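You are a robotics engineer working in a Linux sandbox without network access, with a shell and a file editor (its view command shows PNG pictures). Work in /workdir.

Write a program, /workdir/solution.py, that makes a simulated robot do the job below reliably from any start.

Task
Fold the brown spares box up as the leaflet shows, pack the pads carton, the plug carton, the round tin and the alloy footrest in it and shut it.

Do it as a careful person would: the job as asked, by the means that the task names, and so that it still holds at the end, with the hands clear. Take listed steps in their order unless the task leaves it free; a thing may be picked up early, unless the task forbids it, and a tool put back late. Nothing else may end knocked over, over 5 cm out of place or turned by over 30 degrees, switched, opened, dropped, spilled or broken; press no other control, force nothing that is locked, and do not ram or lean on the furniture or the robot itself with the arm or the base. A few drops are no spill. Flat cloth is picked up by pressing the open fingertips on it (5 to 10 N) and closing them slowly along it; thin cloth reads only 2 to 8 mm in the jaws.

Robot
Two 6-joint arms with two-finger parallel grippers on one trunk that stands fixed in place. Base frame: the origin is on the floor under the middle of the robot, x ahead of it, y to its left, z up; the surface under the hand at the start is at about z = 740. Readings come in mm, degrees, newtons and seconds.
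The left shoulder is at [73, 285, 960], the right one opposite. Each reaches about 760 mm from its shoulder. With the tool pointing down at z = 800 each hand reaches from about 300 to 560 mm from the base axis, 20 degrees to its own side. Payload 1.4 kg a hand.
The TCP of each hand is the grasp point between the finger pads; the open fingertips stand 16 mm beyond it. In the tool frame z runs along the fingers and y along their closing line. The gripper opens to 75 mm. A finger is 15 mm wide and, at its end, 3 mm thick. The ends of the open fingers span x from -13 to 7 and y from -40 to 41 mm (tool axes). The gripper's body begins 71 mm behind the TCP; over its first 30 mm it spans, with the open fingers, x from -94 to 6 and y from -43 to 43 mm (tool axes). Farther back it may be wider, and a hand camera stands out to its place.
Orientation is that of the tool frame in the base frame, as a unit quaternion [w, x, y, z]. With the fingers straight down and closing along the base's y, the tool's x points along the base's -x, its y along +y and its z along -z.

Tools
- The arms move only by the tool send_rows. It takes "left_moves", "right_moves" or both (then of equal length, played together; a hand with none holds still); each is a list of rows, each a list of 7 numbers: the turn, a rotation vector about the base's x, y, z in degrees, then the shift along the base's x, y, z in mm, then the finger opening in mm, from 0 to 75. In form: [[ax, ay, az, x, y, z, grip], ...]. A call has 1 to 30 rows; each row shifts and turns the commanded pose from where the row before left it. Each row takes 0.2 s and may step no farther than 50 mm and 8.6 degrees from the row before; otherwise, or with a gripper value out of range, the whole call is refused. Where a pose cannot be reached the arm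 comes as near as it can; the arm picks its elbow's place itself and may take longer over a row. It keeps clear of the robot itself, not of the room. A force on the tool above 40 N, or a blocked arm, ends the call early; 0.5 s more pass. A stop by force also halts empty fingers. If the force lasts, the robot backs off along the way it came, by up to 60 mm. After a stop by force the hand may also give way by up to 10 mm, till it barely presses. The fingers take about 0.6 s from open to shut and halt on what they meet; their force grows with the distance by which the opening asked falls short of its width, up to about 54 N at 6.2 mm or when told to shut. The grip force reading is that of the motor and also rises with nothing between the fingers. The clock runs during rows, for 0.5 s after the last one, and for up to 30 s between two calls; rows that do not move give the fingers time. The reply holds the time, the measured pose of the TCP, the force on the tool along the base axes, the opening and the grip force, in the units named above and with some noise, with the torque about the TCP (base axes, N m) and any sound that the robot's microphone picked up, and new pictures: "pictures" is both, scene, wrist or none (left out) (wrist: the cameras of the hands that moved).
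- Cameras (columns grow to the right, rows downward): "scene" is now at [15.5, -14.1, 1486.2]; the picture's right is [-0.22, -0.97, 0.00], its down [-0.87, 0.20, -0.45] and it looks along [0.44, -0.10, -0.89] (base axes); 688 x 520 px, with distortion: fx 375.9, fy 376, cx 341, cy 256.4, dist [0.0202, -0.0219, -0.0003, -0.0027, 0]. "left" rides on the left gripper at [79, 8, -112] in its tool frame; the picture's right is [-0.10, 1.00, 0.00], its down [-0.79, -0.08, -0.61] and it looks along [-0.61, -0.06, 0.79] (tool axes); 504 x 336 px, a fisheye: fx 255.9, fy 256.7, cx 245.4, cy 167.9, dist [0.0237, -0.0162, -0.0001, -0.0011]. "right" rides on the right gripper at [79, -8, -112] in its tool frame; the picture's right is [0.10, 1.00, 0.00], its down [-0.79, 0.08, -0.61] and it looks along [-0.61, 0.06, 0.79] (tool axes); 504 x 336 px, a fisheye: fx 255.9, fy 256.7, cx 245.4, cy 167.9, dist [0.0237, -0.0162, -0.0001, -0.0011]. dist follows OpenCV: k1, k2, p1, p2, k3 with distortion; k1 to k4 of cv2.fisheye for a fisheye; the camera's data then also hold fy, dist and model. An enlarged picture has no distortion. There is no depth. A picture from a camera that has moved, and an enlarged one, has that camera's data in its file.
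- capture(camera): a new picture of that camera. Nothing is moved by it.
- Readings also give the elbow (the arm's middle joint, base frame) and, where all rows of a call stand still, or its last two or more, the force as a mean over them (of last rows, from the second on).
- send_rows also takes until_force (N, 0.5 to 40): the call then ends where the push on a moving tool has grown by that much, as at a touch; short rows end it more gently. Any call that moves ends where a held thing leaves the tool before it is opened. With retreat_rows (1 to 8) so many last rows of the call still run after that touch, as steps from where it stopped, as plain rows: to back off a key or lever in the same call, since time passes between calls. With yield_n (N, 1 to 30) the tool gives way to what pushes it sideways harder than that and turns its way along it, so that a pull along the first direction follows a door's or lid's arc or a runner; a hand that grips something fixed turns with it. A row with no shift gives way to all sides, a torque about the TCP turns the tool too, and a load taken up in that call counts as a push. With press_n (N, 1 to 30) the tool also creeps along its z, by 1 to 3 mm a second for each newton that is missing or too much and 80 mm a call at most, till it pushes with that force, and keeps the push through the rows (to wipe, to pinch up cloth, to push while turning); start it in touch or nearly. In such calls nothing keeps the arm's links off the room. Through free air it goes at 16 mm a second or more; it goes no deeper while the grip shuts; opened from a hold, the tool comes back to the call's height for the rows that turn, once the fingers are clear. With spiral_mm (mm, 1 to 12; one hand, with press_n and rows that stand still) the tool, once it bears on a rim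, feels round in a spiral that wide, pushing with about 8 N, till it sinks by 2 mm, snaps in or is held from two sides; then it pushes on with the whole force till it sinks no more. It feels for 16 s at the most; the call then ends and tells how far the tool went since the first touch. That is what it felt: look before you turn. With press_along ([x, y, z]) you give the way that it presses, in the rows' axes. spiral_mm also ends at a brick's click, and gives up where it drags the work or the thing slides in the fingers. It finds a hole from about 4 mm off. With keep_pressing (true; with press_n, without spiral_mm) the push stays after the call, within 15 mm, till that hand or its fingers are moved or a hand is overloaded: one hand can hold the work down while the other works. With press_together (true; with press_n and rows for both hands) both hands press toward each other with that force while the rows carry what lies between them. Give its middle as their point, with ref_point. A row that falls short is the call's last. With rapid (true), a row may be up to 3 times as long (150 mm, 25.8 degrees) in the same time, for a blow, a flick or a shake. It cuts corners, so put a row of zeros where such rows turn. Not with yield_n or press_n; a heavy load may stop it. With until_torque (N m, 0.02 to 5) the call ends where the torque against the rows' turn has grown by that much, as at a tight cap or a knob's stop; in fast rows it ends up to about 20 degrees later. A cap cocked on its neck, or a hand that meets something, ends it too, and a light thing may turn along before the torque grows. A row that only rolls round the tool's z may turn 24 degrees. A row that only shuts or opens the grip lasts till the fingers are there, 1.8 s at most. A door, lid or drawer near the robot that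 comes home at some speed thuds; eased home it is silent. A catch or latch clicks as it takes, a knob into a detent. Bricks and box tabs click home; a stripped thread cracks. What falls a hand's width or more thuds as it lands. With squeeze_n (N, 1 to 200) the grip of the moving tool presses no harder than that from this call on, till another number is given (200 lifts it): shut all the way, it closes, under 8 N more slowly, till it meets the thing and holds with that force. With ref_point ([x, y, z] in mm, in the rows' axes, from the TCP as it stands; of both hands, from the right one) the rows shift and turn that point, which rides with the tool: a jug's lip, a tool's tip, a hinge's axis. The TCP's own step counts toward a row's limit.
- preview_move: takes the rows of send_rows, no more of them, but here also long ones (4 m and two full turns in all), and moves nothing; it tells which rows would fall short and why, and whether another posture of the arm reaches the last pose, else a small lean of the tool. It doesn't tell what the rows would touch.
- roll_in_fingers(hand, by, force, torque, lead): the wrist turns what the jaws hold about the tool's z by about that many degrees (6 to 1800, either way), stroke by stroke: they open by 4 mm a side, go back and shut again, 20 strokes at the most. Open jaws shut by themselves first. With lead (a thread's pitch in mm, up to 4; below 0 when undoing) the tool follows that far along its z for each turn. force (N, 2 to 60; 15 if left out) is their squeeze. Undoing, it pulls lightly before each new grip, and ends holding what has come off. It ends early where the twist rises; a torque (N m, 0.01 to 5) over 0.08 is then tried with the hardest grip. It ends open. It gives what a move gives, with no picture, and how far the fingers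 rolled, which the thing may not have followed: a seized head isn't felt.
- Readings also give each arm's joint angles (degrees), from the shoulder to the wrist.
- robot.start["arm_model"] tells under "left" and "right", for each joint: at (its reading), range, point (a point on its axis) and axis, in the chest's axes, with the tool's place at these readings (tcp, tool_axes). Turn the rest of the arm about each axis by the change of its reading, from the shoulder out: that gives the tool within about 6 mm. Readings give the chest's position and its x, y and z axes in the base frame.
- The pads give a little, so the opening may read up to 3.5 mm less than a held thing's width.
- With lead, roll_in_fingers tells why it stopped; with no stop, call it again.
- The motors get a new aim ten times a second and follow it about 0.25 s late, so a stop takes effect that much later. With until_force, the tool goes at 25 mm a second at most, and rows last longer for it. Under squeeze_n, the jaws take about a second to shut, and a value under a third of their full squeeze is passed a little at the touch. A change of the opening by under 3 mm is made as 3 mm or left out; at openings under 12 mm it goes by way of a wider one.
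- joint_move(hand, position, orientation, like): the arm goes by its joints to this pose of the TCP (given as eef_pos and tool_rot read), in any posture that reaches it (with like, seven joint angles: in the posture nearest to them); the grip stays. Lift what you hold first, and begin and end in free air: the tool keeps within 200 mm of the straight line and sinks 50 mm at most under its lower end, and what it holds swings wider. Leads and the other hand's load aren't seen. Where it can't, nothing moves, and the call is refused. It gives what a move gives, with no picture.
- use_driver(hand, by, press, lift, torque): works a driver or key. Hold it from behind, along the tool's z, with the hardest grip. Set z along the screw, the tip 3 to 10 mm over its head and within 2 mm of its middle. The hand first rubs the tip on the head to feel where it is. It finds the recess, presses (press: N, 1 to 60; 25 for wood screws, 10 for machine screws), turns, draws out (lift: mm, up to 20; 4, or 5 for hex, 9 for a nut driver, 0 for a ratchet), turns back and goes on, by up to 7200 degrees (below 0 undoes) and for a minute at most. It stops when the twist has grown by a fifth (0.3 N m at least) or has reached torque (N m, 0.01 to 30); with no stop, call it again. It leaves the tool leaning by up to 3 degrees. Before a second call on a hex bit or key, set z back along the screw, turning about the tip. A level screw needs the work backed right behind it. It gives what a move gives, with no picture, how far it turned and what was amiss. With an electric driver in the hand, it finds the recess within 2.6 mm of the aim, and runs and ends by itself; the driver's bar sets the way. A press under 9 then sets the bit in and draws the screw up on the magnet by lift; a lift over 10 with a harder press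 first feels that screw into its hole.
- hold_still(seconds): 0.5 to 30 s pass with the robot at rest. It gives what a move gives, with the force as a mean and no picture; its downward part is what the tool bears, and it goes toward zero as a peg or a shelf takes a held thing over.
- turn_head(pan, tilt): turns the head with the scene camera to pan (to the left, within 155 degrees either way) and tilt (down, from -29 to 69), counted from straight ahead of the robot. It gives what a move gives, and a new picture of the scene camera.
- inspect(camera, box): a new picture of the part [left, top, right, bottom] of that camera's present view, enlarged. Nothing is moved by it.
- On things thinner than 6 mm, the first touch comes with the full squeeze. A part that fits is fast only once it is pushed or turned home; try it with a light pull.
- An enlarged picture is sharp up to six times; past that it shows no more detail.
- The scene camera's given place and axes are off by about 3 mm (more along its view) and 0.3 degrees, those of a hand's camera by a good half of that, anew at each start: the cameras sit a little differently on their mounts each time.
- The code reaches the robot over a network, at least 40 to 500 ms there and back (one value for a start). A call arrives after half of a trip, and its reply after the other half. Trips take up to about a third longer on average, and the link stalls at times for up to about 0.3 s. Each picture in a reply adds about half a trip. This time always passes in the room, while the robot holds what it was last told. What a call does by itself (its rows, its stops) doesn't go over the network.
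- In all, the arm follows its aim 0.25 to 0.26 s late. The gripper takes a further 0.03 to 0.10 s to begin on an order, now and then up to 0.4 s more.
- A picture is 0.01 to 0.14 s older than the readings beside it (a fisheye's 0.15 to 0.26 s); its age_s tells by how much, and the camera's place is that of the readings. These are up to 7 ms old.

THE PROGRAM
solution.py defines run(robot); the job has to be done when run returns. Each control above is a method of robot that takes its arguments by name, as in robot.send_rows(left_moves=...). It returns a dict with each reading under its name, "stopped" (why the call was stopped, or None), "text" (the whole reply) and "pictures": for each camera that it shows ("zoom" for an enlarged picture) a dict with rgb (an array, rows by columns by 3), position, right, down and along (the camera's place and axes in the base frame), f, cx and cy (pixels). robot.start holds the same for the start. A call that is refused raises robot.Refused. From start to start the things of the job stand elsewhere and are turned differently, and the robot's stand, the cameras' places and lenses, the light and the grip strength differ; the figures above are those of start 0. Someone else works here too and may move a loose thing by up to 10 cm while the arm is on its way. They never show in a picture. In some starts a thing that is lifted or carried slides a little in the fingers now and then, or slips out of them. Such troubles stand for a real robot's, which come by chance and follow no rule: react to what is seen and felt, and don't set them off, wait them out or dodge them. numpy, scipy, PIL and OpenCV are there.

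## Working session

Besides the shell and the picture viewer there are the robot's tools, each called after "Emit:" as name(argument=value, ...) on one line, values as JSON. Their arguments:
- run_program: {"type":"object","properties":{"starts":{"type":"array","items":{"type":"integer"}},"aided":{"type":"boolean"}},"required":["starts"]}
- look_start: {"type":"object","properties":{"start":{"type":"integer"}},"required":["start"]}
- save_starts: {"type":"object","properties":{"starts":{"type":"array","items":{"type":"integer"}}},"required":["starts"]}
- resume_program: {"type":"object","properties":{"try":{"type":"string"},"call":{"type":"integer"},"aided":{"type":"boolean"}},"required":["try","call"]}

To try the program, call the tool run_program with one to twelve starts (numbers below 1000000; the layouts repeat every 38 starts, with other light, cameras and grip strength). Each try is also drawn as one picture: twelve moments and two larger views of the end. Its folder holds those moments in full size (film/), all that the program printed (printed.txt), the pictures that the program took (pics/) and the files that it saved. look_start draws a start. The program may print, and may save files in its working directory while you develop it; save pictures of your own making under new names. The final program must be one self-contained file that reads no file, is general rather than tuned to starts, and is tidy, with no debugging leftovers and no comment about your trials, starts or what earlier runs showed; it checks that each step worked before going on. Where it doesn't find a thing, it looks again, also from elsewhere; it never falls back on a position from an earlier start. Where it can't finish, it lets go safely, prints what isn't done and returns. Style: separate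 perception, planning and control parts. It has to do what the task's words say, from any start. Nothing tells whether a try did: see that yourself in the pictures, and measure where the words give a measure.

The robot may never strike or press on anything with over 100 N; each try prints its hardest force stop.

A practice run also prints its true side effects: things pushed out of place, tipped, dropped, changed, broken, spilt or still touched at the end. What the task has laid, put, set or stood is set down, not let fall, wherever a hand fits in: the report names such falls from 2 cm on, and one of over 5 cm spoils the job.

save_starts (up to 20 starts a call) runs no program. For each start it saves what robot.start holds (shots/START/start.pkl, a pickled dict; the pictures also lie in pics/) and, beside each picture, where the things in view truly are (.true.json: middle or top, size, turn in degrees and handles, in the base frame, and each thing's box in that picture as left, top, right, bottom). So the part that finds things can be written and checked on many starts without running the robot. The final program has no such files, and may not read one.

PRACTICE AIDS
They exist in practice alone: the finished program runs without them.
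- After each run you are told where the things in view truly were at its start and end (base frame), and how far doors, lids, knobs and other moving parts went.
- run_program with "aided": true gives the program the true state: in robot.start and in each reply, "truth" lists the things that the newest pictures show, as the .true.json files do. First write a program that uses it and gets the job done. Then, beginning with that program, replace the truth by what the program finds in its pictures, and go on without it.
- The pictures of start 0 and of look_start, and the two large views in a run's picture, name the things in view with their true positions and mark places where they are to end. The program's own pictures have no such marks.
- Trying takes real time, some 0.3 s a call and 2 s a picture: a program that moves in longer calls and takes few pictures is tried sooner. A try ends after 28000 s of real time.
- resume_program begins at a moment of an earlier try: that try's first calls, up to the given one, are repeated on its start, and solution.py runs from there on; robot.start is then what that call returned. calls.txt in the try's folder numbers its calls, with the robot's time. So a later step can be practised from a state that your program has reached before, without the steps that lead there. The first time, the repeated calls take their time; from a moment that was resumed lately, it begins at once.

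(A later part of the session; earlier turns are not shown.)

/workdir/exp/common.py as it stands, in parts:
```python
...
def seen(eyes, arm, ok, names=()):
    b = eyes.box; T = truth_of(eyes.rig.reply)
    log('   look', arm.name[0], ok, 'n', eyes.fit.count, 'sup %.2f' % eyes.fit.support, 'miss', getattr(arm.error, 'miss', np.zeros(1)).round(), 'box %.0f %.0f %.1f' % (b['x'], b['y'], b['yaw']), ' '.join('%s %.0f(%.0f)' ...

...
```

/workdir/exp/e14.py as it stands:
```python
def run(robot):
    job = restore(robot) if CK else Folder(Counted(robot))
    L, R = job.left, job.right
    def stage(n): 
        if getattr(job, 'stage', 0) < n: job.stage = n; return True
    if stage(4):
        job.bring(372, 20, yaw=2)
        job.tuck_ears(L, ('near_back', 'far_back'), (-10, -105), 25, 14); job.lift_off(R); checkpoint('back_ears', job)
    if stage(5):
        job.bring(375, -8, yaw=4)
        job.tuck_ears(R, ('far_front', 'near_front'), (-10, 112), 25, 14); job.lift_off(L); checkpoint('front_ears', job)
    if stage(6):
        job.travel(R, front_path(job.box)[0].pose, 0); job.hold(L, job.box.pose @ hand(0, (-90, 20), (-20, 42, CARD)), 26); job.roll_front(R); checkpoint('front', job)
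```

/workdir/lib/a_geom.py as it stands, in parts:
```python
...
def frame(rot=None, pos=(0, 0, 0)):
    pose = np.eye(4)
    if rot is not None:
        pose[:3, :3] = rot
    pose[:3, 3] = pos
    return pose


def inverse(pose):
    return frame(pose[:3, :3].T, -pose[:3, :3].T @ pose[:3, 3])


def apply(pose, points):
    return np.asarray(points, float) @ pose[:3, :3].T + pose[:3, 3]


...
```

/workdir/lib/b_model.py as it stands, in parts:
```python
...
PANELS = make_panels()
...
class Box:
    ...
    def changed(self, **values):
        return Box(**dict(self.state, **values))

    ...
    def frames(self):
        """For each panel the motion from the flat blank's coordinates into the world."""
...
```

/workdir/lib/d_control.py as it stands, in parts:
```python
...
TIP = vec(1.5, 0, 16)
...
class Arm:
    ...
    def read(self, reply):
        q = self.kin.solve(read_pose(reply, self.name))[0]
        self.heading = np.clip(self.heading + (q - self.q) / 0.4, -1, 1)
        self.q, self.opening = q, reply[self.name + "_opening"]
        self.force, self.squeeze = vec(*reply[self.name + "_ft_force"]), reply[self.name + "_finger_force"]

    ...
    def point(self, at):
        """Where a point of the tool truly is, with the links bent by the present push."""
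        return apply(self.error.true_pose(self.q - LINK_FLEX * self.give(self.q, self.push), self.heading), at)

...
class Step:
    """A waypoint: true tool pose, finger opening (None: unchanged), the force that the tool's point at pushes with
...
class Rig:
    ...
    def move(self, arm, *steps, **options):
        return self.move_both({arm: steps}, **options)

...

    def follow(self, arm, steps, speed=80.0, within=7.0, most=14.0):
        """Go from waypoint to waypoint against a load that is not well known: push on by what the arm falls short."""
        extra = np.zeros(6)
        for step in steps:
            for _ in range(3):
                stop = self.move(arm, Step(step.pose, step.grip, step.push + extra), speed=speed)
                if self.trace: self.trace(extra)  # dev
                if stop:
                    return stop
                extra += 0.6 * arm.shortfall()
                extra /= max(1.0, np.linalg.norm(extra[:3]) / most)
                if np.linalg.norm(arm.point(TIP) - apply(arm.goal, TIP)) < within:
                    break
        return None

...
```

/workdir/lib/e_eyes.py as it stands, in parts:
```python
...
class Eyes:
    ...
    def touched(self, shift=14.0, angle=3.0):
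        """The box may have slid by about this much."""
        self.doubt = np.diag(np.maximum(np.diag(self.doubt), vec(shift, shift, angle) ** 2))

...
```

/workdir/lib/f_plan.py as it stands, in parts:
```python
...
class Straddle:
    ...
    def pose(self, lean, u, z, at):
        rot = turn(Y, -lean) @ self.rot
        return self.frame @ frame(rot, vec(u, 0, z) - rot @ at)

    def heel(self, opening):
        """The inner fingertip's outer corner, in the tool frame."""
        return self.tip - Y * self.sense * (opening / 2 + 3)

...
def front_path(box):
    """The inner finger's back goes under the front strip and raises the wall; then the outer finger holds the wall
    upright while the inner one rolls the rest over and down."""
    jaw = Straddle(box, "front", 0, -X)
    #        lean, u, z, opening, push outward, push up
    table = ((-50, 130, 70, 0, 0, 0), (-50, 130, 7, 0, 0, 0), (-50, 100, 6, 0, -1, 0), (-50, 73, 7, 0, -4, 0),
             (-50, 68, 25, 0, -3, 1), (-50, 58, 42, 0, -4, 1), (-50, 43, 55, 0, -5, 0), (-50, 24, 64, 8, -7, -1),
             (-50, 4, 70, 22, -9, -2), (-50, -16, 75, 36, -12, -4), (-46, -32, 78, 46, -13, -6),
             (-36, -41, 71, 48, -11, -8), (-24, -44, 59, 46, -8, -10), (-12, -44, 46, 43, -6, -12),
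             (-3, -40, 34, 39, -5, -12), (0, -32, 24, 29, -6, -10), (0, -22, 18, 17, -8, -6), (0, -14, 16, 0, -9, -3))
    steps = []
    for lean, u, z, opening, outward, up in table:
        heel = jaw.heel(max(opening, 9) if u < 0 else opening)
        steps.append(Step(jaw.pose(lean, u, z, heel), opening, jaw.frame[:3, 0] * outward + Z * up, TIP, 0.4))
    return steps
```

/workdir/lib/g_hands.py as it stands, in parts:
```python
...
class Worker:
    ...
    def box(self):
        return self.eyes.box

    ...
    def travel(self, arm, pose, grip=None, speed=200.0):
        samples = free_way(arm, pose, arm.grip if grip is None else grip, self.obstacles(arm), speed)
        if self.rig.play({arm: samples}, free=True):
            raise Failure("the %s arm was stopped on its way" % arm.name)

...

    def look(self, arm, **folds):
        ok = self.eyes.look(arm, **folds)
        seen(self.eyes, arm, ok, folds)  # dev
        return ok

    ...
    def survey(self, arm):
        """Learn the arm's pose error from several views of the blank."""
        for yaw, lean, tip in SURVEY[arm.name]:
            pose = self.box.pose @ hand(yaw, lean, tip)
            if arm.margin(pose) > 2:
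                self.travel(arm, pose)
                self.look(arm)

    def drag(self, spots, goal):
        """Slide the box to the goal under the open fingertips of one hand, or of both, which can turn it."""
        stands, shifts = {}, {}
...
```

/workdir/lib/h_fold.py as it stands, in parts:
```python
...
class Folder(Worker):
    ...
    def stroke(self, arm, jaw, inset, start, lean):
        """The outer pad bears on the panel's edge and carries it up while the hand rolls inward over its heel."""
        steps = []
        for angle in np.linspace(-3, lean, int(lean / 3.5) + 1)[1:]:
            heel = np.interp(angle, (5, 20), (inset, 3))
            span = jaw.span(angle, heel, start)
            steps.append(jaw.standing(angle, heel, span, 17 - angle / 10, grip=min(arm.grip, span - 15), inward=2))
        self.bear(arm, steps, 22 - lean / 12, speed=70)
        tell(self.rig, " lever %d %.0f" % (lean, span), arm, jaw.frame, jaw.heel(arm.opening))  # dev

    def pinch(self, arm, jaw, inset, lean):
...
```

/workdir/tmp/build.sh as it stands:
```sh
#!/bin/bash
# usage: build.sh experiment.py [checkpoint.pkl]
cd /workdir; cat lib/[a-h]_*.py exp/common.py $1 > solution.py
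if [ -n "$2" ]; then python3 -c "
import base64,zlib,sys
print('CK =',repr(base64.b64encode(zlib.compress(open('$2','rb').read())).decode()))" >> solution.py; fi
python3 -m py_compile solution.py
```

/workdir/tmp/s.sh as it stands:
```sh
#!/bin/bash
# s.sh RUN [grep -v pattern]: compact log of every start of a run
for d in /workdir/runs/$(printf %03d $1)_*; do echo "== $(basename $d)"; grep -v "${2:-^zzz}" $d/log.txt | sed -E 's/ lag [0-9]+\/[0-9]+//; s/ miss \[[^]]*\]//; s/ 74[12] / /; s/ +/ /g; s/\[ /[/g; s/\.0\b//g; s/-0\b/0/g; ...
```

Emit:
resume_program(try="042_start29", call=197, aided=true)

```text
start 29: the program ran to its end; ended at 505 s after 60 calls; force stops 0; side effects: spares box is still touched; spares box inner is still touched; spares box right back ear is still touched; picture: runs/043_start29/film.png
truly, at the start (base frame, mm): brown spares box middle [438.0, 161.0, 741.0], turned -4.0 degrees; pads carton middle [418.0, -280.0, 750.0], turned -76.0 degrees; brown spares box inside top [438.0, 162.0, 743.0], turned -4.0 degrees; plug carton middle [616.0, -212.0, 750.0], turned -139.0 degrees; round tin middle [504.0, -158.0, 750.0], turned 74.0 degrees; alloy footrest middle [291.0, -259.0, 750.0], turned 166.0 degrees; brown spares box left front ear middle [313.0, 57.0, 741.0], turned to -0.0 degrees (shut 90.0, open 0.0); brown spares box left side middle [320.0, 169.0, 741.0], turned to 0.0 degrees (shut 90.0, open 0.0); brown spares box front wall middle [430.0, 48.0, 741.0], turned to -0.0 degrees (shut 90.0, open 0.0); brown spares box wall top middle [428.0, 18.0, 741.0], turned to -0.0 degrees (shut 90.0, open 0.0); brown spares box inner wall middle [426.0, -12.0, 741.0], turned to -0.0 degrees (shut 90.0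, open 0.0); brown spares box left back ear middle [328.0, 281.0, 741.0], turned to 0.0 degrees (shut 90.0, open 0.0); brown spares box back wall middle [446.0, 274.0, 741.0], turned to -0.0 degrees (shut 90.0, open 0.0); brown spares box right front ear middle [548.0, 40.0, 741.0], turned to -0.0 degrees (shut 90.0, open 0.0); brown spares box right side middle [556.0, 152.0, 741.0], turned to 0.0 degrees (shut 90.0, open 0.0); brown spares box right back ear middle [564.0, 265.0, 741.0], turned to 0.0 degrees (shut 90.0, open 0.0)
truly, at the end (base frame, mm): brown spares box middle [367.0, -7.0, 741.0], turned 1.0 degrees; pads carton middle [420.0, -279.0, 750.0], turned -77.0 degrees; brown spares box inside top [367.0, -5.0, 743.0], turned 1.0 degrees; plug carton middle [616.0, -212.0, 750.0], turned -139.0 degrees; round tin middle [504.0, -158.0, 750.0], turned 74.0 degrees; alloy footrest middle [291.0, -259.0, 750.0], turned 166.0 degrees; brown spares box wall top middle [369.0, -82.0, 795.0], turned to 55.9 degrees (shut 90.0, open 0.0); brown spares box inner wall middle [368.0, -53.0, 797.0], turned to 23.5 degrees (shut 90.0, open 0.0); brown spares box front wall middle [369.0, -90.0, 768.0], turned to 99.1 degrees (shut 90.0, open 0.0); brown spares box left back ear middle [296.0, 80.0, 773.0], turned to 78.6 degrees (shut 90.0, open 0.0); brown spares box back wall middle [365.0, 106.0, 742.0], turned to 0.4 degrees (shut 90.0, open 0.0); brown spares box left side middle [270.0, -9.0, 768.0], turned to 77.9 degrees (shut 90.0, open 0.0); brown spares box right front ear middle [451.0, -63.0, 770.0], turned to 150.4 degrees (shut 90.0, open 0.0); brown spares box left front ear middle [286.0, -67.0, 771.0], turned to 149.5 degrees (shut 90.0, open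 0.0); brown spares box right back ear middle [434.0, 85.0, 773.0], turned to 76.2 degrees (shut 90.0, open 0.0); brown spares box right side middle [464.0, -5.0, 768.0], turned to 77.9 degrees (shut 90.0, open 0.0)
truly, parts that move: brown spares box left front ear turns from 90 (shut) to 0 (open) degrees: -0 at the start, -0.1 to 151.4 on the way, 149.5 at the end; brown spares box left side turns from 90 (shut) to 0 (open) degrees: 0 at the start, 0 to 83.7 on the way, 77.9 at the end; brown spares box front wall turns from 90 (shut) to 0 (open) degrees: -0 at the start, -0.1 to 99.9 on the way, 99.1 at the end; brown spares box wall top turns from 90 (shut) to 0 (open) degrees: -0 at the start, -0.9 to 55.9 on the way, 55.9 at the end; brown spares box inner wall turns from 90 (shut) to 0 (open) degrees: -0 at the start, -0 to 47.8 on the way, 23.5 at the end; brown spares box left back ear turns from 90 (shut) to 0 (open) degrees: 0 at the start, 0 to 151.1 on the way, 78.6 at the end; brown spares box back wall turns from 90 (shut) to 0 (open) degrees: -0 at the start, -0.7 to 0.6 on the way, 0.4 at the end; brown spares box right front ear turns from 90 (shut) to 0 (open) degrees: -0 at the start, -0.9 to 155.8 on the way, 150.4 at the end
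```

```bash
cd /workdir && tmp/s.sh 43
```

```text
== 043_start29
[407.9] drag [[-3, 3, 0], [0, -1, 0]] | (368 2 2 0) inner=18 far_back=78 near_back=85 far=74 
[410.3] dragged | (365 1 2 0) near_back=79 
 look l True n 200 sup 0.97 box 367 1 2.5 
[420.4] hold l g 0 gF 42 tip [-13 112 0] off [-3 0 -3] rot [-2 2 1] F [-2 6 17] | near=64 far=0 
 stance (1, 14) 39
 look r True n 178 sup 0.91 box 367 1 2.8 
[427.9] got far_front r g 2.1 gF 54 tip [89 -120 32] off [-5 -1 -2] rot [0 1 0] F [-1 -2 3] | (367 0 3 0) far_front=13 far=83 near=0 
[434.7] turned far_front r g 2.1 gF 54 tip [74 -55 34] off [-4 -3 -1] rot [0 1 -1] F [-9 -7 -1] | (363 -4 1 1) far_front=150 
[439.9] left far_front | far_front=77 far=75 
 stance (-1, -14) 22
 look r True n 152 sup 0.96 box 367 0 2.6 
[447.6] got near_front r g 1.9 gF 54 tip [-93 -118 33] off [5 1 -1] rot [0 -1 -1] F [0 -1 2] | (360 -6 0 0) near_front=13 near=83 far=0 far_front=0 
[454.3] turned near_front r g 1.9 gF 54 tip [-79 -54 34] off [-2 -3 -1] rot [-1 0 1] F [4 4 -1] | (363 -8 1 1) near_front=151 
[459.4] left near_front | near_front=79 near=69 
CHECKPOINT front_ears 223
[469.6] hold l g 0 gF 42 tip [-25 44 -5] off [-5 2 -7] rot [1 1 0] F [-5 2 30] | (366 -8 1 0) far=78 far_front=77 
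 look r True n 128 sup 0.98 box 367 0 2.5 
[474.1] roll x[0 0 0] r g 0 gF 42 tip [89 3 13] off [16 3 6] rot [-1 -1 -1] F [3 -16 2] | inner=30 
[475.3] roll x[0 0 0] r g 0 gF 42 tip [67 -4 25] off [-1 -4 0] rot [0 1 0] F [7 -5 -5] | inner=35 top=8 front=11 far_back=77 
[476.5] roll x[0 0 0] r g 0 gF 41 tip [58 -4 40] off [0 -4 -2] rot [0 1 0] F [7 -7 -6] | inner=26 top=5 front=30 
[477.9] roll x[0 1 0] r g 0 gF 41 tip [40 -2 55] off [-3 -2 0] rot [0 0 0] F [6 -6 -3] | inner=24 top=4 front=52 
[479.1] roll x[2 3 0] r g 7.9 gF 0 tip [20 0 62] off [-4 0 -2] rot [0 0 1] F [7 -4 -3] | inner=22 front=74 far_front=85 near_front=83 near=68 
[480.1] roll x[4 2 1] r g 21.8 gF 0 tip [-2 0 71] off [-6 1 1] rot [1 0 1] F [6 -4 -3] | front=92 far_front=99 near_front=95 
[481.1] roll x[7 2 2] r g 35.5 gF 0 tip [-19 -1 77] off [-3 -1 2] rot [1 0 1] F [6 -5 -1] | top=10 inner=33 front=97 far_front=138 near_front=110 
[482.6] roll x[7 1 3] r g 45.8 gF 0 tip [-35 -2 79] off [-3 -2 1] rot [1 0 1] F [0 -6 -2] | top=13 inner=42 near_front=116 far_front=148 near=66 
[484.5] roll x[8 -1 3] r g 48.4 gF 0 tip [-39 -2 73] off [2 -2 2] rot [0 1 0] F [-1 -6 2] | top=17 inner=46 front=99 near_front=121 near=68 far_front=151 
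[485.9] roll x[7 -3 1] r g 45.6 gF 0 tip [-41 -1 67] off [3 -1 8] rot [1 2 -1] F [-4 -8 13] | top=20 inner=48 near_front=125 near=69 far_front=154 
[487.4] roll x[5 -3 -2] r g 45.6 gF 0 tip [-42 -2 66] off [2 -1 7] rot [1 2 -1] F [-3 -8 15] | top=23 near_front=127 near=70 
[488.6] roll x[4 -6 -6] r g 45.6 gF 0 tip [-42 -2 64] off [2 -2 5] rot [0 1 -1] F [-3 -9 18] | top=24 near_front=129 
[490] roll x[3 -9 -9] r g 42.4 gF 0 tip [-43 -1 61] off [1 -1 15] rot [1 1 -2] F [-3 -10 26] | top=27 near_front=132 near=73 far_front=156 
[491] roll x[2 -7 -12] r g 42.3 gF 0 tip [-43 -1 60] off [0 -1 14] rot [1 1 -2] F [-4 -10 28] | top=28 near_front=133 
[492] roll x[1 -6 -12] r g 42.3 gF 0 tip [-44 -1 60] off [0 -1 14] rot [1 1 -2] F [-1 -11 28] | top=30 near_front=134 near=74 far_front=155 
[493.2] roll x[1 -6 -13] r g 38.5 gF 0 tip [-43 -2 55] off [-3 -2 21] rot [1 2 -2] F [-2 -12 32] | top=31 near_front=136 
[494.2] roll x[1 -6 -13] r g 38.5 gF 0 tip [-43 -2 54] off [-3 -2 20] rot [1 2 -2] F [-3 -11 31] | near=75 near_front=137 far_front=153 
[495.2] roll x[2 -7 -12] r g 38.7 gF 0 tip [-43 -2 54] off [-3 -2 20] rot [1 2 -2] F [2 -9 30] | top=32 
[496.8] roll x[3 -7 -12] r g 31.6 gF 13 tip [-43 -2 53] off [-10 -2 29] rot [3 1 -1] F [-2 -10 31] | inner=47 top=34 near_front=139 far_front=152 
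[497.8] roll x[3 -6 -12] r g 31.6 gF 14 tip [-43 -2 53] off [-10 -2 29] rot [2 1 -1] F [-2 -10 33] | top=35 
[498.8] roll x[3 -6 -12] r g 31.6 gF 14 tip [-43 -2 53] off [-10 -2 29] rot [2 1 -1] F [-2 -8 32] | inner=45 top=36 near=76 near_front=141 
[500] roll x[3 -6 -12] r g 19.1 gF 13 tip [-34 -5 51] off [-11 -5 33] rot [2 1 -1] F [1 -5 34] | inner=32 top=48 near_front=145 far_front=154 
[501] roll x[3 -4 -13] r g 17.8 gF 6 tip [-34 -5 51] off [-12 -4 33] rot [2 1 0] F [0 -5 33] | inner=27 top=51 far_front=152 
[502] roll x[3 -3 -13] r g 17.8 gF 6 tip [-34 -5 51] off [-11 -4 33] rot [2 1 0] F [0 -5 35] | inner=26 top=52 near_front=146 
[503] roll x[3 -2 -14] r g 0 gF 41 tip [-26 -1 54] off [-16 -1 38] rot [3 0 0] F [1 -5 32] | top=56 inner=24 near=78 far_front=150 near_front=149 
[504.1] roll x[2 -2 -14] r g 0 gF 41 tip [-26 -1 54] off [-16 -1 38] rot [3 0 0] F [2 -5 32]
[505.1] roll x[1 -1 -14] r g 0 gF 41 tip [-25 -2 53] off [-16 -2 37] rot [3 0 0] F [-2 -7 31]
CHECKPOINT front 257
```

```bash
cd /workdir && python3 - <<'EOF'
p='lib/f_plan.py'; s=open(p).read()
a=s.index('    #        lean, u, z, opening, push outward')
s=s[:a]+'''    #        lean, the outer fingertip's u and z, opening, push outward, push up
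    table = ((-50, 132, 68, 0, 0, 0), (-50, 132, 5, 0, 0, 0), (-50, 102, 4, 0, -1, 0), (-50, 75, 5, 0, -4, 0),
             (-50, 70, 23, 0, -3, 1), (-50, 60, 40, 0, -4, 1), (-50, 45, 52, 0, -4, 0), (-50, 31, 55, 8, -4, 0),
             (-50, 20, 51, 22, -4, -1), (-50, 12, 46, 36, -5, -2), (-46, 7, 43, 46, -6, -3),
             (-36, 6, 41, 48, -5, -6), (-24, 6, 39, 46, -4, -8), (-12, 6, 36, 43, -3, -10),
             (-3, 6, 32, 39, -3, -10), (0, 5, 24, 29, -4, -8), (0, 3, 18, 17, -5, -5), (0, 0, 16, 0, -6, -3))
    steps = []
    for lean, u, z, opening, outward, up in table:
        tip = jaw.tip + Y * jaw.sense * max(opening, 9 * (u < 5)) / 2
        steps.append(Step(jaw.pose(lean, u, z, tip), opening, jaw.frame[:3, 0] * outward + Z * up, TIP, 0.4))
    return steps
'''
open(p,'w').write(s)
p='lib/g_hands.py'; s=open(p).read()
s=s.replace('''    def look(self, arm, **folds):
        ok''','''    def look(self, arm, **folds):
        self.eyes.touched(5.0, 1.5)
        ok''')
s=s.replace('''                self.travel(arm, pose)
                self.look(arm)

    def drag''','''                self.travel(arm, pose)
                ok = self.eyes.look(arm)
                seen(self.eyes, arm, ok)  # dev

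    def drag''')
open(p,'w').write(s)
p='lib/h_fold.py'; s=open(p).read()
s=s.replace("arm, jaw.frame, jaw.heel(arm.opening))  # dev\n        self.rig.move(arm, *path[:4]","arm, jaw.frame, jaw.tip + Y * jaw.sense * arm.opening / 2)  # dev\n        self.rig.move(arm, *path[:4]")
open(p,'w').write(s)
EOF
tmp/build.sh exp/e14.py runs/043_start29/ck_front_ears_223.pkl && python3 tmp/fake.py 29 && grep "roll" /tmp/dry/log.txt | cut -c1-70 | tail -8
```

```text
dry run ended: t 34 calls 23 pics 3
[23.8] roll x[ 8 -8 -7] r g 46.0 gF 5 tip [ 7 1 44] off [0 1 0] rot [ 
[25.4] roll x[ 9 -8 -7] r g 48.0 gF 5 tip [ 6 1 41] off [0 1 0] rot [ 
[27.0] roll x[ 9 -7 -8] r g 46.0 gF 5 tip [ 6 1 40] off [-0 1 1] rot [
[28.6] roll x[10 -6 -8] r g 43.0 gF 5 tip [ 6 1 37] off [-0 1 1] rot [
[30.0] roll x[11 -6 -7] r g 39.0 gF 5 tip [ 6 1 33] off [-0 1 1] rot [
[31.2] roll x[11 -5 -7] r g 29.0 gF 5 tip [ 5 1 25] off [-0 1 1] rot [
[32.4] roll x[11 -5 -7] r g 17.0 gF 5 tip [ 2 0 19] off [-1 0 1] rot [
[33.6] roll x[11 -5 -6] r g 0.0 gF 5 tip [-6 0 17] off [-2 0 1] rot [ 
```

Emit:
resume_program(try="043_start29", call=223, aided=true)

```text
start 29: the program ran to its end; ended at 505 s after 35 calls; force stops 0; side effects: spares box is still touched; spares box inner is still touched; spares box right back ear is still touched; picture: runs/044_start29/film.png
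truly, at the start (base frame, mm): brown spares box middle [438.0, 161.0, 741.0], turned -4.0 degrees; pads carton middle [418.0, -280.0, 750.0], turned -76.0 degrees; brown spares box inside top [438.0, 162.0, 743.0], turned -4.0 degrees; plug carton middle [616.0, -212.0, 750.0], turned -139.0 degrees; round tin middle [504.0, -158.0, 750.0], turned 74.0 degrees; alloy footrest middle [291.0, -259.0, 750.0], turned 166.0 degrees; brown spares box left front ear middle [313.0, 57.0, 741.0], turned to -0.0 degrees (shut 90.0, open 0.0); brown spares box left side middle [320.0, 169.0, 741.0], turned to 0.0 degrees (shut 90.0, open 0.0); brown spares box front wall middle [430.0, 48.0, 741.0], turned to -0.0 degrees (shut 90.0, open 0.0); brown spares box wall top middle [428.0, 18.0, 741.0], turned to -0.0 degrees (shut 90.0, open 0.0); brown spares box inner wall middle [426.0, -12.0, 741.0], turned to -0.0 degrees (shut 90.0, open 0.0); brown spares box left back ear middle [328.0, 281.0, 741.0], turned to 0.0 degrees (shut 90.0, open 0.0); brown spares box back wall middle [446.0, 274.0, 741.0], turned to -0.0 degrees (shut 90.0, open 0.0); brown spares box right front ear middle [548.0, 40.0, 741.0], turned to -0.0 degrees (shut 90.0, open 0.0); brown spares box right side middle [556.0, 152.0, 741.0], turned to 0.0 degrees (shut 90.0, open 0.0); brown spares box right back ear middle [564.0, 265.0, 741.0], turned to 0.0 degrees (shut 90.0, open 0.0)
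truly, at the end (base frame, mm): brown spares box middle [367.0, -8.0, 741.0], turned 1.0 degrees; pads carton middle [420.0, -274.0, 750.0], turned -79.0 degrees; brown spares box inside top [367.0, -6.0, 743.0], turned 1.0 degrees; plug carton middle [616.0, -212.0, 750.0], turned -139.0 degrees; round tin middle [504.0, -158.0, 750.0], turned 74.0 degrees; alloy footrest middle [291.0, -259.0, 750.0], turned 166.0 degrees; brown spares box wall top middle [369.0, -83.0, 795.0], turned to 58.0 degrees (shut 90.0, open 0.0); brown spares box inner wall middle [368.0, -53.0, 798.0], turned to 19.7 degrees (shut 90.0, open 0.0); brown spares box front wall middle [369.0, -90.0, 768.0], turned to 99.2 degrees (shut 90.0, open 0.0); brown spares box left back ear middle [296.0, 80.0, 774.0], turned to 78.7 degrees (shut 90.0, open 0.0); brown spares box back wall middle [364.0, 105.0, 742.0], turned to 0.3 degrees (shut 90.0, open 0.0); brown spares box right front ear middle [451.0, -63.0, 770.0], turned to 150.9 degrees (shut 90.0, open 0.0); brown spares box left side middle [270.0, -10.0, 767.0], turned to 77.4 degrees (shut 90.0, open 0.0); brown spares box left front ear middle [286.0, -68.0, 771.0], turned to 147.7 degrees (shut 90.0, open 0.0); brown spares box right back ear middle [434.0, 84.0, 773.0], turned to 76.6 degrees (shut 90.0, open 0.0); brown spares box right side middle [464.0, -6.0, 767.0], turned to 77.8 degrees (shut 90.0, open 0.0)
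truly, parts that move: brown spares box left front ear turns from 90 (shut) to 0 (open) degrees: -0 at the start, -0.1 to 151.4 on the way, 147.7 at the end; brown spares box left side turns from 90 (shut) to 0 (open) degrees: 0 at the start, 0 to 83.6 on the way, 77.4 at the end; brown spares box front wall turns from 90 (shut) to 0 (open) degrees: -0 at the start, -0 to 100 on the way, 99.2 at the end; brown spares box wall top turns from 90 (shut) to 0 (open) degrees: -0 at the start, -0.9 to 58 on the way, 58 at the end; brown spares box inner wall turns from 90 (shut) to 0 (open) degrees: -0 at the start, -0 to 45.3 on the way, 19.7 at the end; brown spares box left back ear turns from 90 (shut) to 0 (open) degrees: 0 at the start, 0 to 85.1 on the way, 78.7 at the end; brown spares box back wall turns from 90 (shut) to 0 (open) degrees: -0 at the start, -0.1 to 0.6 on the way, 0.3 at the end; brown spares box right front ear turns from 90 (shut) to 0 (open) degrees: -0 at the start, -0.9 to 156.2 on the way, 150.9 at the end
```

```bash
cd /workdir && tmp/s.sh 44 | sed -E 's/ rot \[[^]]*\]//'
```

```text
== 044_start29
[469.8] hold l g 0 gF 41 tip [-24 44 -4] off [-4 2 -7] F [-4 2 29] | (366 -8 1 0) near_back=79 inner=18 near=69 far_back=77 far=78 near_front=79 far_front=77 
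 look r True n 119 sup 0.92 box 370 -2 1.8 
[474.6] roll x[0 0 0] r g 0 gF 41 tip [69 -3 9] off [-6 -3 4] F [4 -2 -3] | inner=36 top=8 front=8 
[475.8] roll x[0 0 0] r g 0 gF 42 tip [66 -5 22] off [-4 -5 -1] F [6 -4 -6] | inner=32 front=15 
[477] roll x[1 0 1] r g 0 gF 42 tip [57 -4 41] off [-3 -4 1] F [5 -4 -5] | inner=25 top=5 front=34 
[478.2] roll x[1 0 1] r g 0 gF 41 tip [45 -2 52] off [0 -2 0] F [6 -5 -4] | front=48 
[479.4] roll x[2 2 1] r g 7.9 gF 0 tip [31 2 57] off [0 2 1] F [3 -4 -3] | front=69 far_front=84 near_front=81 
[480.5] roll x[2 2 1] r g 21.9 gF 0 tip [19 3 51] off [-1 3 0] F [5 -2 -2] | front=87 far_front=89 near_front=88 near=68 
[481.5] roll x[3 2 1] r g 35.7 gF 0 tip [16 2 44] off [4 2 -2] F [6 -5 -2] | top=6 inner=27 front=94 far_front=114 near_front=101 
[483] roll x[1 0 1] r g 45.8 gF 0 tip [8 1 43] off [1 1 0] F [-1 -4 -1] | top=11 inner=37 front=98 far_front=144 near_front=113 
[484.9] roll x[2 0 0] r g 48.6 gF 0 tip [10 1 42] off [4 1 1] F [-1 -7 2] | top=15 inner=44 far_front=150 near_front=118 
[486.3] roll x[1 -1 -1] r g 45.4 gF 0 tip [9 0 46] off [4 0 7] F [-5 -10 12] | top=21 inner=45 front=100 far_front=154 near=69 near_front=124 
[487.5] roll x[-2 -1 -4] r g 45.4 gF 0 tip [9 0 45] off [3 0 6] F [-4 -12 15] | top=23 near_front=126 
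[488.6] roll x[-4 -2 -7] r g 45.4 gF 0 tip [8 0 44] off [2 0 5] F [-3 -13 18] | top=25 near=71 far_front=155 near_front=127 
[490.1] roll x[-5 -3 -11] r g 41.9 gF 0 tip [6 0 51] off [1 0 15] F [-1 -14 27] | top=29 inner=43 near=72 near_front=131 
[491.1] roll x[-4 -4 -13] r g 42 gF 0 tip [6 0 51] off [1 0 14] F [0 -12 28] | top=31 near_front=132 
[492.1] roll x[-3 -6 -13] r g 42 gF 0 tip [6 0 50] off [1 0 14] F [2 -11 27] | top=32 near=74 near_front=133 
[493.3] roll x[-2 -6 -12] r g 38.4 gF 0 tip [4 -1 52] off [-2 -1 20] F [-1 -12 30] | top=34 near_front=135 
[494.3] roll x[0 -7 -12] r g 38.5 gF 0 tip [4 -1 53] off [-2 -1 21] F [1 -8 30] | far_front=154 
[495.3] roll x[1 -7 -12] r g 38.5 gF 0 tip [4 -1 53] off [-2 0 21] F [1 -9 29] | top=35 near=75 near_front=137 
[496.3] roll x[2 -7 -12] r g 28.9 gF 0 tip [-5 0 51] off [-10 0 27] F [-1 -10 32] | far_front=153 
[497.4] roll x[1 -6 -13] r g 28.9 gF 0 tip [-5 0 51] off [-10 0 27] F [-1 -10 32] | top=37 near_front=139 
[498.4] roll x[2 -5 -13] r g 28.9 gF 0 tip [-5 0 51] off [-10 0 27] F [0 -8 31]
[499.4] roll x[2 -5 -13] r g 18.3 gF 6 tip [-10 -2 49] off [-14 -2 31] F [1 -3 33] | top=46 inner=32 near=76 near_front=143 
[500.4] roll x[2 -3 -14] r g 18.3 gF 7 tip [-11 -2 49] off [-14 -2 31] F [2 -2 34] | top=48 inner=29 
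[501.4] roll x[2 -2 -14] r g 18.3 gF 7 tip [-11 -2 49] off [-14 -2 31] F [0 -3 35] | top=50 inner=27 near_front=144 
[502.4] roll x[2 -1 -14] r g 0 gF 39 tip [-18 -1 49] off [-14 -1 33] F [0 -3 33] | top=58 inner=20 far_front=151 near=77 near_front=147 
[503.4] roll x[1 -1 -14] r g 0 gF 39 tip [-18 -1 49] off [-14 -1 33] F [1 -3 33]
[504.4] roll x[1 -1 -14] r g 0 gF 39 tip [-19 -1 49] off [-14 -1 33] F [0 -2 34]
CHECKPOINT front 258
```

```bash
cd /workdir && python3 - <<'EOF'
p='lib/f_plan.py'; s=open(p).read()
a=s.index('    #        lean, the outer fingertip')
s=s[:a]+'''    #        lean, the inner fingertip's u and z, opening, push outward, push up
    table = ((-50, 130, 70, 0, 0, 0), (-50, 130, 7, 0, 0, 0), (-50, 100, 6, 0, -1, 0), (-50, 75, 7, 0, -4, 0),
             (-50, 73, 28, 0, -3, 2), (-50, 65, 49, 0, -4, 2), (-50, 49, 68, 0, -4, 1), (-50, 29, 80, 0, -4, 0),
             (-50, 8, 86, 16, -4, -2), (-50, -11, 83, 40, -4, -4), (-50, -23, 75, 46, -4, -7),
             (-38, -31, 64, 44, -3, -10), (-24, -33, 52, 39, -3, -11), (-12, -32, 40, 35, -3, -11),
             (-3, -26, 30, 28, -3, -9), (0, -18, 24, 19, -4, -5), (0, -11, 21, 0, -5, -3))
    steps = []
    for lean, u, z, opening, outward, up in table:
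        heel = jaw.heel(max(opening, 9 * (u < 0)))
        steps.append(Step(jaw.pose(lean, u, z, heel), opening, jaw.frame[:3, 0] * outward + Z * up, TIP, 0.4))
    return steps
'''
open(p,'w').write(s)
p='lib/h_fold.py'; s=open(p).read()
s=s.replace("jaw.tip + Y * jaw.sense * arm.opening / 2)  # dev","jaw.heel(arm.opening))  # dev")
open(p,'w').write(s)
p='lib/d_control.py'; s=open(p).read()
s=s.replace('''                if np.linalg.norm(arm.point(TIP) - apply(arm.goal, TIP)) < within:
                    break
''','''                short = np.linalg.norm(arm.point(TIP) - apply(arm.goal, TIP))
                if short < within:
                    break
            if short > 2 * within:
                return "blocked"
''')
open(p,'w').write(s)
EOF
tmp/build.sh exp/e14.py runs/043_start29/ck_front_ears_223.pkl && python3 tmp/fake.py 29
```

```text
dry run ended: t 33 calls 22 pics 3
```

Emit:
resume_program(try="043_start29", call=223, aided=true)

```text
start 29: the program ran to its end; ended at 492 s after 24 calls; force stops 0; side effects: spares box is still touched; spares box inner is still touched; spares box right back ear is still touched; picture: runs/045_start29/film.png
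truly, at the start (base frame, mm): brown spares box middle [438.0, 161.0, 741.0], turned -4.0 degrees; pads carton middle [418.0, -280.0, 750.0], turned -76.0 degrees; brown spares box inside top [438.0, 162.0, 743.0], turned -4.0 degrees; plug carton middle [616.0, -212.0, 750.0], turned -139.0 degrees; round tin middle [504.0, -158.0, 750.0], turned 74.0 degrees; alloy footrest middle [291.0, -259.0, 750.0], turned 166.0 degrees; brown spares box left front ear middle [313.0, 57.0, 741.0], turned to -0.0 degrees (shut 90.0, open 0.0); brown spares box left side middle [320.0, 169.0, 741.0], turned to 0.0 degrees (shut 90.0, open 0.0); brown spares box front wall middle [430.0, 48.0, 741.0], turned to -0.0 degrees (shut 90.0, open 0.0); brown spares box wall top middle [428.0, 18.0, 741.0], turned to -0.0 degrees (shut 90.0, open 0.0); brown spares box inner wall middle [426.0, -12.0, 741.0], turned to -0.0 degrees (shut 90.0, open 0.0); brown spares box left back ear middle [328.0, 281.0, 741.0], turned to 0.0 degrees (shut 90.0, open 0.0); brown spares box back wall middle [446.0, 274.0, 741.0], turned to -0.0 degrees (shut 90.0, open 0.0); brown spares box right front ear middle [548.0, 40.0, 741.0], turned to -0.0 degrees (shut 90.0, open 0.0); brown spares box right side middle [556.0, 152.0, 741.0], turned to 0.0 degrees (shut 90.0, open 0.0); brown spares box right back ear middle [564.0, 265.0, 741.0], turned to 0.0 degrees (shut 90.0, open 0.0)
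truly, at the end (base frame, mm): brown spares box middle [366.0, -8.0, 741.0], turned 1.0 degrees; pads carton middle [420.0, -266.0, 750.0], turned -79.0 degrees; brown spares box inside top [366.0, -6.0, 743.0], turned 1.0 degrees; plug carton middle [616.0, -212.0, 750.0], turned -139.0 degrees; round tin middle [504.0, -158.0, 750.0], turned 74.0 degrees; alloy footrest middle [291.0, -259.0, 750.0], turned 166.0 degrees; brown spares box wall top middle [368.0, -86.0, 797.0], turned to 24.6 degrees (shut 90.0, open 0.0); brown spares box inner wall middle [367.0, -58.0, 803.0], turned to 51.3 degrees (shut 90.0, open 0.0); brown spares box front wall middle [368.0, -91.0, 768.0], turned to 97.7 degrees (shut 90.0, open 0.0); brown spares box left back ear middle [293.0, 79.0, 775.0], turned to 78.7 degrees (shut 90.0, open 0.0); brown spares box back wall middle [363.0, 105.0, 741.0], turned to 0.3 degrees (shut 90.0, open 0.0); brown spares box right front ear middle [446.0, -68.0, 772.0], turned to 138.3 degrees (shut 90.0, open 0.0); brown spares box left front ear middle [293.0, -77.0, 774.0], turned to 122.3 degrees (shut 90.0, open 0.0); brown spares box left side middle [268.0, -11.0, 767.0], turned to 74.5 degrees (shut 90.0, open 0.0); brown spares box right back ear middle [433.0, 84.0, 773.0], turned to 76.3 degrees (shut 90.0, open 0.0); brown spares box right side middle [463.0, -6.0, 767.0], turned to 77.6 degrees (shut 90.0, open 0.0)
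truly, parts that move: brown spares box left front ear turns from 90 (shut) to 0 (open) degrees: -0 at the start, -0 to 122.3 on the way, 122.3 at the end; brown spares box left side turns from 90 (shut) to 0 (open) degrees: 0 at the start, 0 to 74.5 on the way, 74.5 at the end; brown spares box front wall turns from 90 (shut) to 0 (open) degrees: -0 at the start, -0 to 97.8 on the way, 97.7 at the end; brown spares box wall top turns from 90 (shut) to 0 (open) degrees: -0 at the start, -0.9 to 24.6 on the way, 24.6 at the end; brown spares box inner wall turns from 90 (shut) to 0 (open) degrees: -0 at the start, -0 to 51.3 on the way, 51.3 at the end; brown spares box left back ear turns from 90 (shut) to 0 (open) degrees: 0 at the start, 0 to 78.7 on the way, 78.7 at the end; brown spares box back wall turns from 90 (shut) to 0 (open) degrees: -0 at the start, -0 to 0.3 on the way, 0.3 at the end; brown spares box right front ear turns from 90 (shut) to 0 (open) degrees: -0 at the start, -0 to 138.7 on the way, 138.3 at the end
```

```bash
cd /workdir && tmp/s.sh 45 | sed -E 's/ rot \[[^]]*\]//'
```

```text
== 045_start29
[469.7] hold l g 0 gF 41 tip [-25 44 -4] off [-5 2 -7] F [-5 1 29] | (366 -8 1 0) near_back=79 inner=18 near=69 far_back=77 far=77 near_front=79 far_front=77 
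 look r True n 121 sup 0.92 box 370 -3 1.9 
[474.3] roll x[0 0 0] r g 0 gF 42 tip [68 -3 12] off [-7 -3 5] F [3 -2 -2] | inner=35 top=7 front=7 
[475.5] roll x[0 0 0] r g 0 gF 42 tip [67 -6 29] off [-6 -6 1] F [6 -4 -7] | inner=31 front=16 
[476.5] roll x[2 1 0] r g 0 gF 42 tip [67 -6 29] off [-6 -6 1] F [3 -1 -5]
[477.5] roll x[4 1 1] r g 0 gF 42 tip [68 -5 30] off [-5 -5 2] F [3 -2 -6]
[478.8] roll x[5 1 1] r g 0 gF 42 tip [68 4 51] off [3 4 2] F [3 -3 -4] | inner=29 top=6 front=25 
[480] roll x[3 1 0] r g 0 gF 42 tip [51 4 69] off [2 4 1] F [5 -4 -3] | front=43 
[481.2] roll x[2 -1 1] r g 0 gF 42 tip [31 3 79] off [2 3 -1] F [4 -3 -4] | front=59 far_front=80 
[482.2] roll x[3 1 1] r g 15.9 gF 0 tip [11 0 80] off [3 0 -6] F [6 -3 -2] | front=75 far_front=85 near=68 near_front=83 
[483.4] roll x[4 2 1] r g 39.8 gF 1 tip [-10 3 83] off [1 3 0] F [1 -2 6] | top=7 inner=32 front=88 far_front=89 near_front=91 
[484.4] roll x[4 4 1] r g 46 gF 2 tip [-22 3 76] off [1 3 1] F [2 -2 9] | top=12 inner=42 front=94 far_front=108 near_front=104 
[485.9] roll x[4 2 1] r g 43.6 gF 2 tip [-29 2 70] off [2 2 6] F [0 -2 7] | top=15 inner=49 front=97 far_front=134 near_front=113 near=71 
[486.9] roll x[2 1 0] r g 43.6 gF 2 tip [-30 2 69] off [1 2 5] F [2 -2 8] | far_front=136 near_front=114 
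[487.9] roll x[1 0 -3] r g 43.6 gF 3 tip [-30 2 68] off [1 2 4] F [4 -3 11] | top=16 inner=51 
[490] roll x[1 -2 -5] r g 38.2 gF 2 tip [-32 1 63] off [0 1 11] F [-2 -9 22] | top=21 far_front=139 near_front=119 near=73 
[491.2] roll x[-1 -4 -9] r g 38.2 gF 2 tip [-33 1 62] off [0 1 10] F [1 -10 25] | top=23 near_front=121 
[492.2] roll x[-2 -7 -12] r g 38.2 gF 2 tip [-33 1 61] off [0 1 9] F [2 -10 27] | top=24 near_front=122 near=74 
CHECKPOINT front 247
```

```bash
cd /workdir && python3 - <<'EOF'
p='lib/f_plan.py'; s=open(p).read()
a=s.index('    #        lean, the inner fingertip')
s=s[:a]+'''    steps = [Step(jaw.pose(-50, u, z, jaw.heel(0)), 0) for u, z in ((130, 70), (130, 7), (100, 6), (80, 9))]
    #        wall, top, inner wall; the fingertip's distance from the last crease; lean, opening, push down
    table = ((13, 7, 33, 24, -50, 0, -2), (27, 6, 30, 31, -50, 0, -2), (43, 6, 30, 36, -50, 0, -2),
             (58, 7, 32, 39, -50, 30, -1), (71, 8, 35, 39, -50, 60, 1), (78, 13, 44, 38, -50, 58, 4),
             (81, 20, 52, 37, -42, 51, 8), (83, 33, 57, 36, -30, 46, 12), (85, 46, 64, 35, -18, 42, 14),
             (86, 58, 72, 35, -8, 36, 14), (87, 70, 80, 35, 0, 27, 11), (88, 80, 86, 35, 0, 17, 6),
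             (90, 90, 90, 35, 0, 0, 3))
    for front, top, inner, reach, lean, opening, down in table:
        place = box.changed(front=front, top=top, inner=inner).frames()["inner"]
        u, _, z = apply(inverse(jaw.frame) @ place, PANELS["inner"].hinge * Y - Y * reach)
        tip = jaw.heel(max(opening, 9 * (u < 0)) - 3)
        steps.append(Step(jaw.pose(lean, u, z, tip), opening, -jaw.frame[:3, 0] - Z * down, TIP, 0.4))
    return steps
'''
open(p,'w').write(s)
p='lib/d_control.py'; s=open(p).read()
s=s.replace("within=7.0","within=5.5").replace("short > 2 * within","short > 2.5 * within")
open(p,'w').write(s)
EOF
tmp/build.sh exp/e14.py runs/043_start29/ck_front_ears_223.pkl && python3 tmp/fake.py 29;  grep "roll" /tmp/dry/log.txt | cut -c20-65
```

```text
dry run ended: t 33 calls 22 pics 3
] r g 0.0 gF 5 tip [81 1 10] off [1 1 1] rot [
] r g 0.0 gF 5 tip [73 1 35] off [ 1 1 -0] rot
1 -6] r g 0.0 gF 5 tip [68 1 57] off [ 1 1 -0]
0 -7] r g 0.0 gF 5 tip [51 1 79] off [ 1 1 -0]
 -7] r g 30.0 gF 5 tip [27 1 93] off [ 1 1 -0]
 -8] r g 60.0 gF 5 tip [ 4 1 97] off [1 1 1] r
 -7] r g 58.0 gF 5 tip [-16  1 90] off [0 1 1]
 -7] r g 51.0 gF 5 tip [-26  1 80] off [0 1 1]
 -8] r g 46.0 gF 5 tip [-33  1 67] off [0 1 0]
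 -8] r g 42.0 gF 5 tip [-35  1 54] off [-0 1 1
 -7] r g 36.0 gF 5 tip [-32  1 41] off [-0 1 1
 -7] r g 27.0 gF 5 tip [-25  1 30] off [-0 1 1
 -7] r g 17.0 gF 5 tip [-18  1 24] off [-1 1 1
 -7] r g 0.0 gF 5 tip [-7 0 21] off [-2 0 1] r
```

Emit:
resume_program(try="043_start29", call=223, aided=true)

```text
start 29: the program ran to its end; ended at 492 s after 23 calls; force stops 0; side effects: spares box is still touched; spares box inner is still touched; spares box right back ear is still touched; picture: runs/046_start29/film.png
truly, at the start (base frame, mm): brown spares box middle [438.0, 161.0, 741.0], turned -4.0 degrees; pads carton middle [418.0, -280.0, 750.0], turned -76.0 degrees; brown spares box inside top [438.0, 162.0, 743.0], turned -4.0 degrees; plug carton middle [616.0, -212.0, 750.0], turned -139.0 degrees; round tin middle [504.0, -158.0, 750.0], turned 74.0 degrees; alloy footrest middle [291.0, -259.0, 750.0], turned 166.0 degrees; brown spares box left front ear middle [313.0, 57.0, 741.0], turned to -0.0 degrees (shut 90.0, open 0.0); brown spares box left side middle [320.0, 169.0, 741.0], turned to 0.0 degrees (shut 90.0, open 0.0); brown spares box front wall middle [430.0, 48.0, 741.0], turned to -0.0 degrees (shut 90.0, open 0.0); brown spares box wall top middle [428.0, 18.0, 741.0], turned to -0.0 degrees (shut 90.0, open 0.0); brown spares box inner wall middle [426.0, -12.0, 741.0], turned to -0.0 degrees (shut 90.0, open 0.0); brown spares box left back ear middle [328.0, 281.0, 741.0], turned to 0.0 degrees (shut 90.0, open 0.0); brown spares box back wall middle [446.0, 274.0, 741.0], turned to -0.0 degrees (shut 90.0, open 0.0); brown spares box right front ear middle [548.0, 40.0, 741.0], turned to -0.0 degrees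 (shut 90.0, open 0.0); brown spares box right side middle [556.0, 152.0, 741.0], turned to 0.0 degrees (shut 90.0, open 0.0); brown spares box right back ear middle [564.0, 265.0, 741.0], turned to 0.0 degrees (shut 90.0, open 0.0)
truly, at the end (base frame, mm): brown spares box middle [366.0, -8.0, 741.0], turned 1.0 degrees; pads carton middle [421.0, -274.0, 750.0], turned -79.0 degrees; brown spares box inside top [366.0, -6.0, 743.0], turned 1.0 degrees; plug carton middle [616.0, -212.0, 750.0], turned -139.0 degrees; round tin middle [504.0, -158.0, 750.0], turned 74.0 degrees; alloy footrest middle [291.0, -259.0, 750.0], turned 166.0 degrees; brown spares box wall top middle [368.0, -86.0, 797.0], turned to 28.8 degrees (shut 90.0, open 0.0); brown spares box inner wall middle [368.0, -58.0, 801.0], turned to 51.3 degrees (shut 90.0, open 0.0); brown spares box front wall middle [368.0, -91.0, 768.0], turned to 97.2 degrees (shut 90.0, open 0.0); brown spares box left back ear middle [294.0, 79.0, 774.0], turned to 78.7 degrees (shut 90.0, open 0.0); brown spares box back wall middle [364.0, 105.0, 741.0], turned to 0.3 degrees (shut 90.0, open 0.0); brown spares box right front ear middle [445.0, -68.0, 772.0], turned to 136.3 degrees (shut 90.0, open 0.0); brown spares box left side middle [269.0, -11.0, 767.0], turned to 76.3 degrees (shut 90.0, open 0.0); brown spares box left front ear middle [294.0, -76.0, 773.0], turned to 125.1 degrees (shut 90.0, open 0.0); brown spares box right back ear middle [433.0, 84.0, 773.0], turned to 76.3 degrees (shut 90.0, open 0.0); brown spares box right side middle [464.0, -6.0, 767.0], turned to 77.7 degrees (shut 90.0, open 0.0)
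truly, parts that move: brown spares box left front ear turns from 90 (shut) to 0 (open) degrees: -0 at the start, -0 to 125.1 on the way, 125.1 at the end; brown spares box left side turns from 90 (shut) to 0 (open) degrees: 0 at the start, 0 to 76.3 on the way, 76.3 at the end; brown spares box front wall turns from 90 (shut) to 0 (open) degrees: -0 at the start, -0 to 97.7 on the way, 97.2 at the end; brown spares box wall top turns from 90 (shut) to 0 (open) degrees: -0 at the start, -0.9 to 28.8 on the way, 28.8 at the end; brown spares box inner wall turns from 90 (shut) to 0 (open) degrees: -0 at the start, -0 to 51.4 on the way, 51.3 at the end; brown spares box left back ear turns from 90 (shut) to 0 (open) degrees: 0 at the start, 0 to 78.7 on the way, 78.7 at the end; brown spares box back wall turns from 90 (shut) to 0 (open) degrees: -0 at the start, -0 to 0.3 on the way, 0.3 at the end; brown spares box right front ear turns from 90 (shut) to 0 (open) degrees: -0 at the start, -0 to 138.4 on the way, 136.3 at the end
```

```bash
cd /workdir && tmp/s.sh 46 | sed -E 's/ rot \[[^]]*\]//'
```

```text
== 046_start29
[469.7] hold l g 0 gF 42 tip [-25 43 -4] off [-5 1 -7] F [-5 2 30] | (366 -8 2 0) near_back=79 inner=18 near=69 far_back=77 far=77 near_front=79 far_front=77 
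 look r True n 127 sup 0.97 box 370 -3 2 
[474.1] roll x[0 0 0] r g 0 gF 41 tip [88 1 9] off [8 1 0] F [5 -8 -3] | inner=28 top=3 
[475.4] roll x[0 0 0] r g 0 gF 41 tip [75 -2 35] off [2 -2 0] F [5 -4 -4] | inner=33 top=7 front=12 
[476.6] roll x[-1 -1 -1] r g 0 gF 42 tip [69 -2 54] off [1 -2 -3] F [3 -3 -5] | front=24 
[477.8] roll x[-2 -1 0] r g 0 gF 41 tip [51 0 80] off [0 0 1] F [5 -4 -4] | front=43 
[479.1] roll x[-1 0 -1] r g 30 gF 0 tip [27 2 93] off [0 2 1] F [4 -3 -3] | front=59 far_front=81 
[480.3] roll x[0 1 -1] r g 60.1 gF 0 tip [2 2 97] off [-1 2 1] F [0 -2 5] | inner=35 front=73 far_front=85 near=68 near_front=82 
[481.5] roll x[0 1 0] r g 57.3 gF 2 tip [-16 2 90] off [-1 2 1] F [1 -2 6] | top=10 inner=41 front=83 far_front=88 near_front=86 
[482.7] roll x[1 2 0] r g 50.9 gF 2 tip [-24 0 76] off [2 0 -4] F [0 -2 2] | top=12 inner=43 front=94 far_front=107 near_front=104 
[484.6] roll x[1 0 1] r g 45.4 gF 2 tip [-30 -1 67] off [3 -1 1] F [-1 -4 8] | top=16 inner=51 front=97 far_front=136 near_front=115 near=72 
[486] roll x[0 -2 -1] r g 42.8 gF 1 tip [-33 -1 64] off [3 -1 12] F [-3 -9 21] | top=19 far_front=138 near_front=117 
[487.2] roll x[-2 -5 -6] r g 42.6 gF 0 tip [-33 -1 63] off [2 -1 11] F [-3 -10 26] | top=22 near_front=119 near=74 
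[488.5] roll x[-3 -8 -11] r g 42.6 gF 1 tip [-33 -2 60] off [2 -2 8] F [1 -10 28] | top=24 near_front=121 
[489.9] roll x[-3 -8 -11] r g 35.5 gF 0 tip [-34 -2 56] off [-2 -2 17] F [-1 -11 33] | top=26 near_front=123 near=75 
[490.9] roll x[-1 -7 -12] r g 35.5 gF 0 tip [-34 -2 55] off [-2 -2 16] F [-2 -10 32] | top=27 far_front=136 near_front=124 
[491.9] roll x[0 -6 -13] r g 35.5 gF 0 tip [-32 -4 54] off [0 -4 15] F [1 -7 32] | top=29 
CHECKPOINT front 246
```

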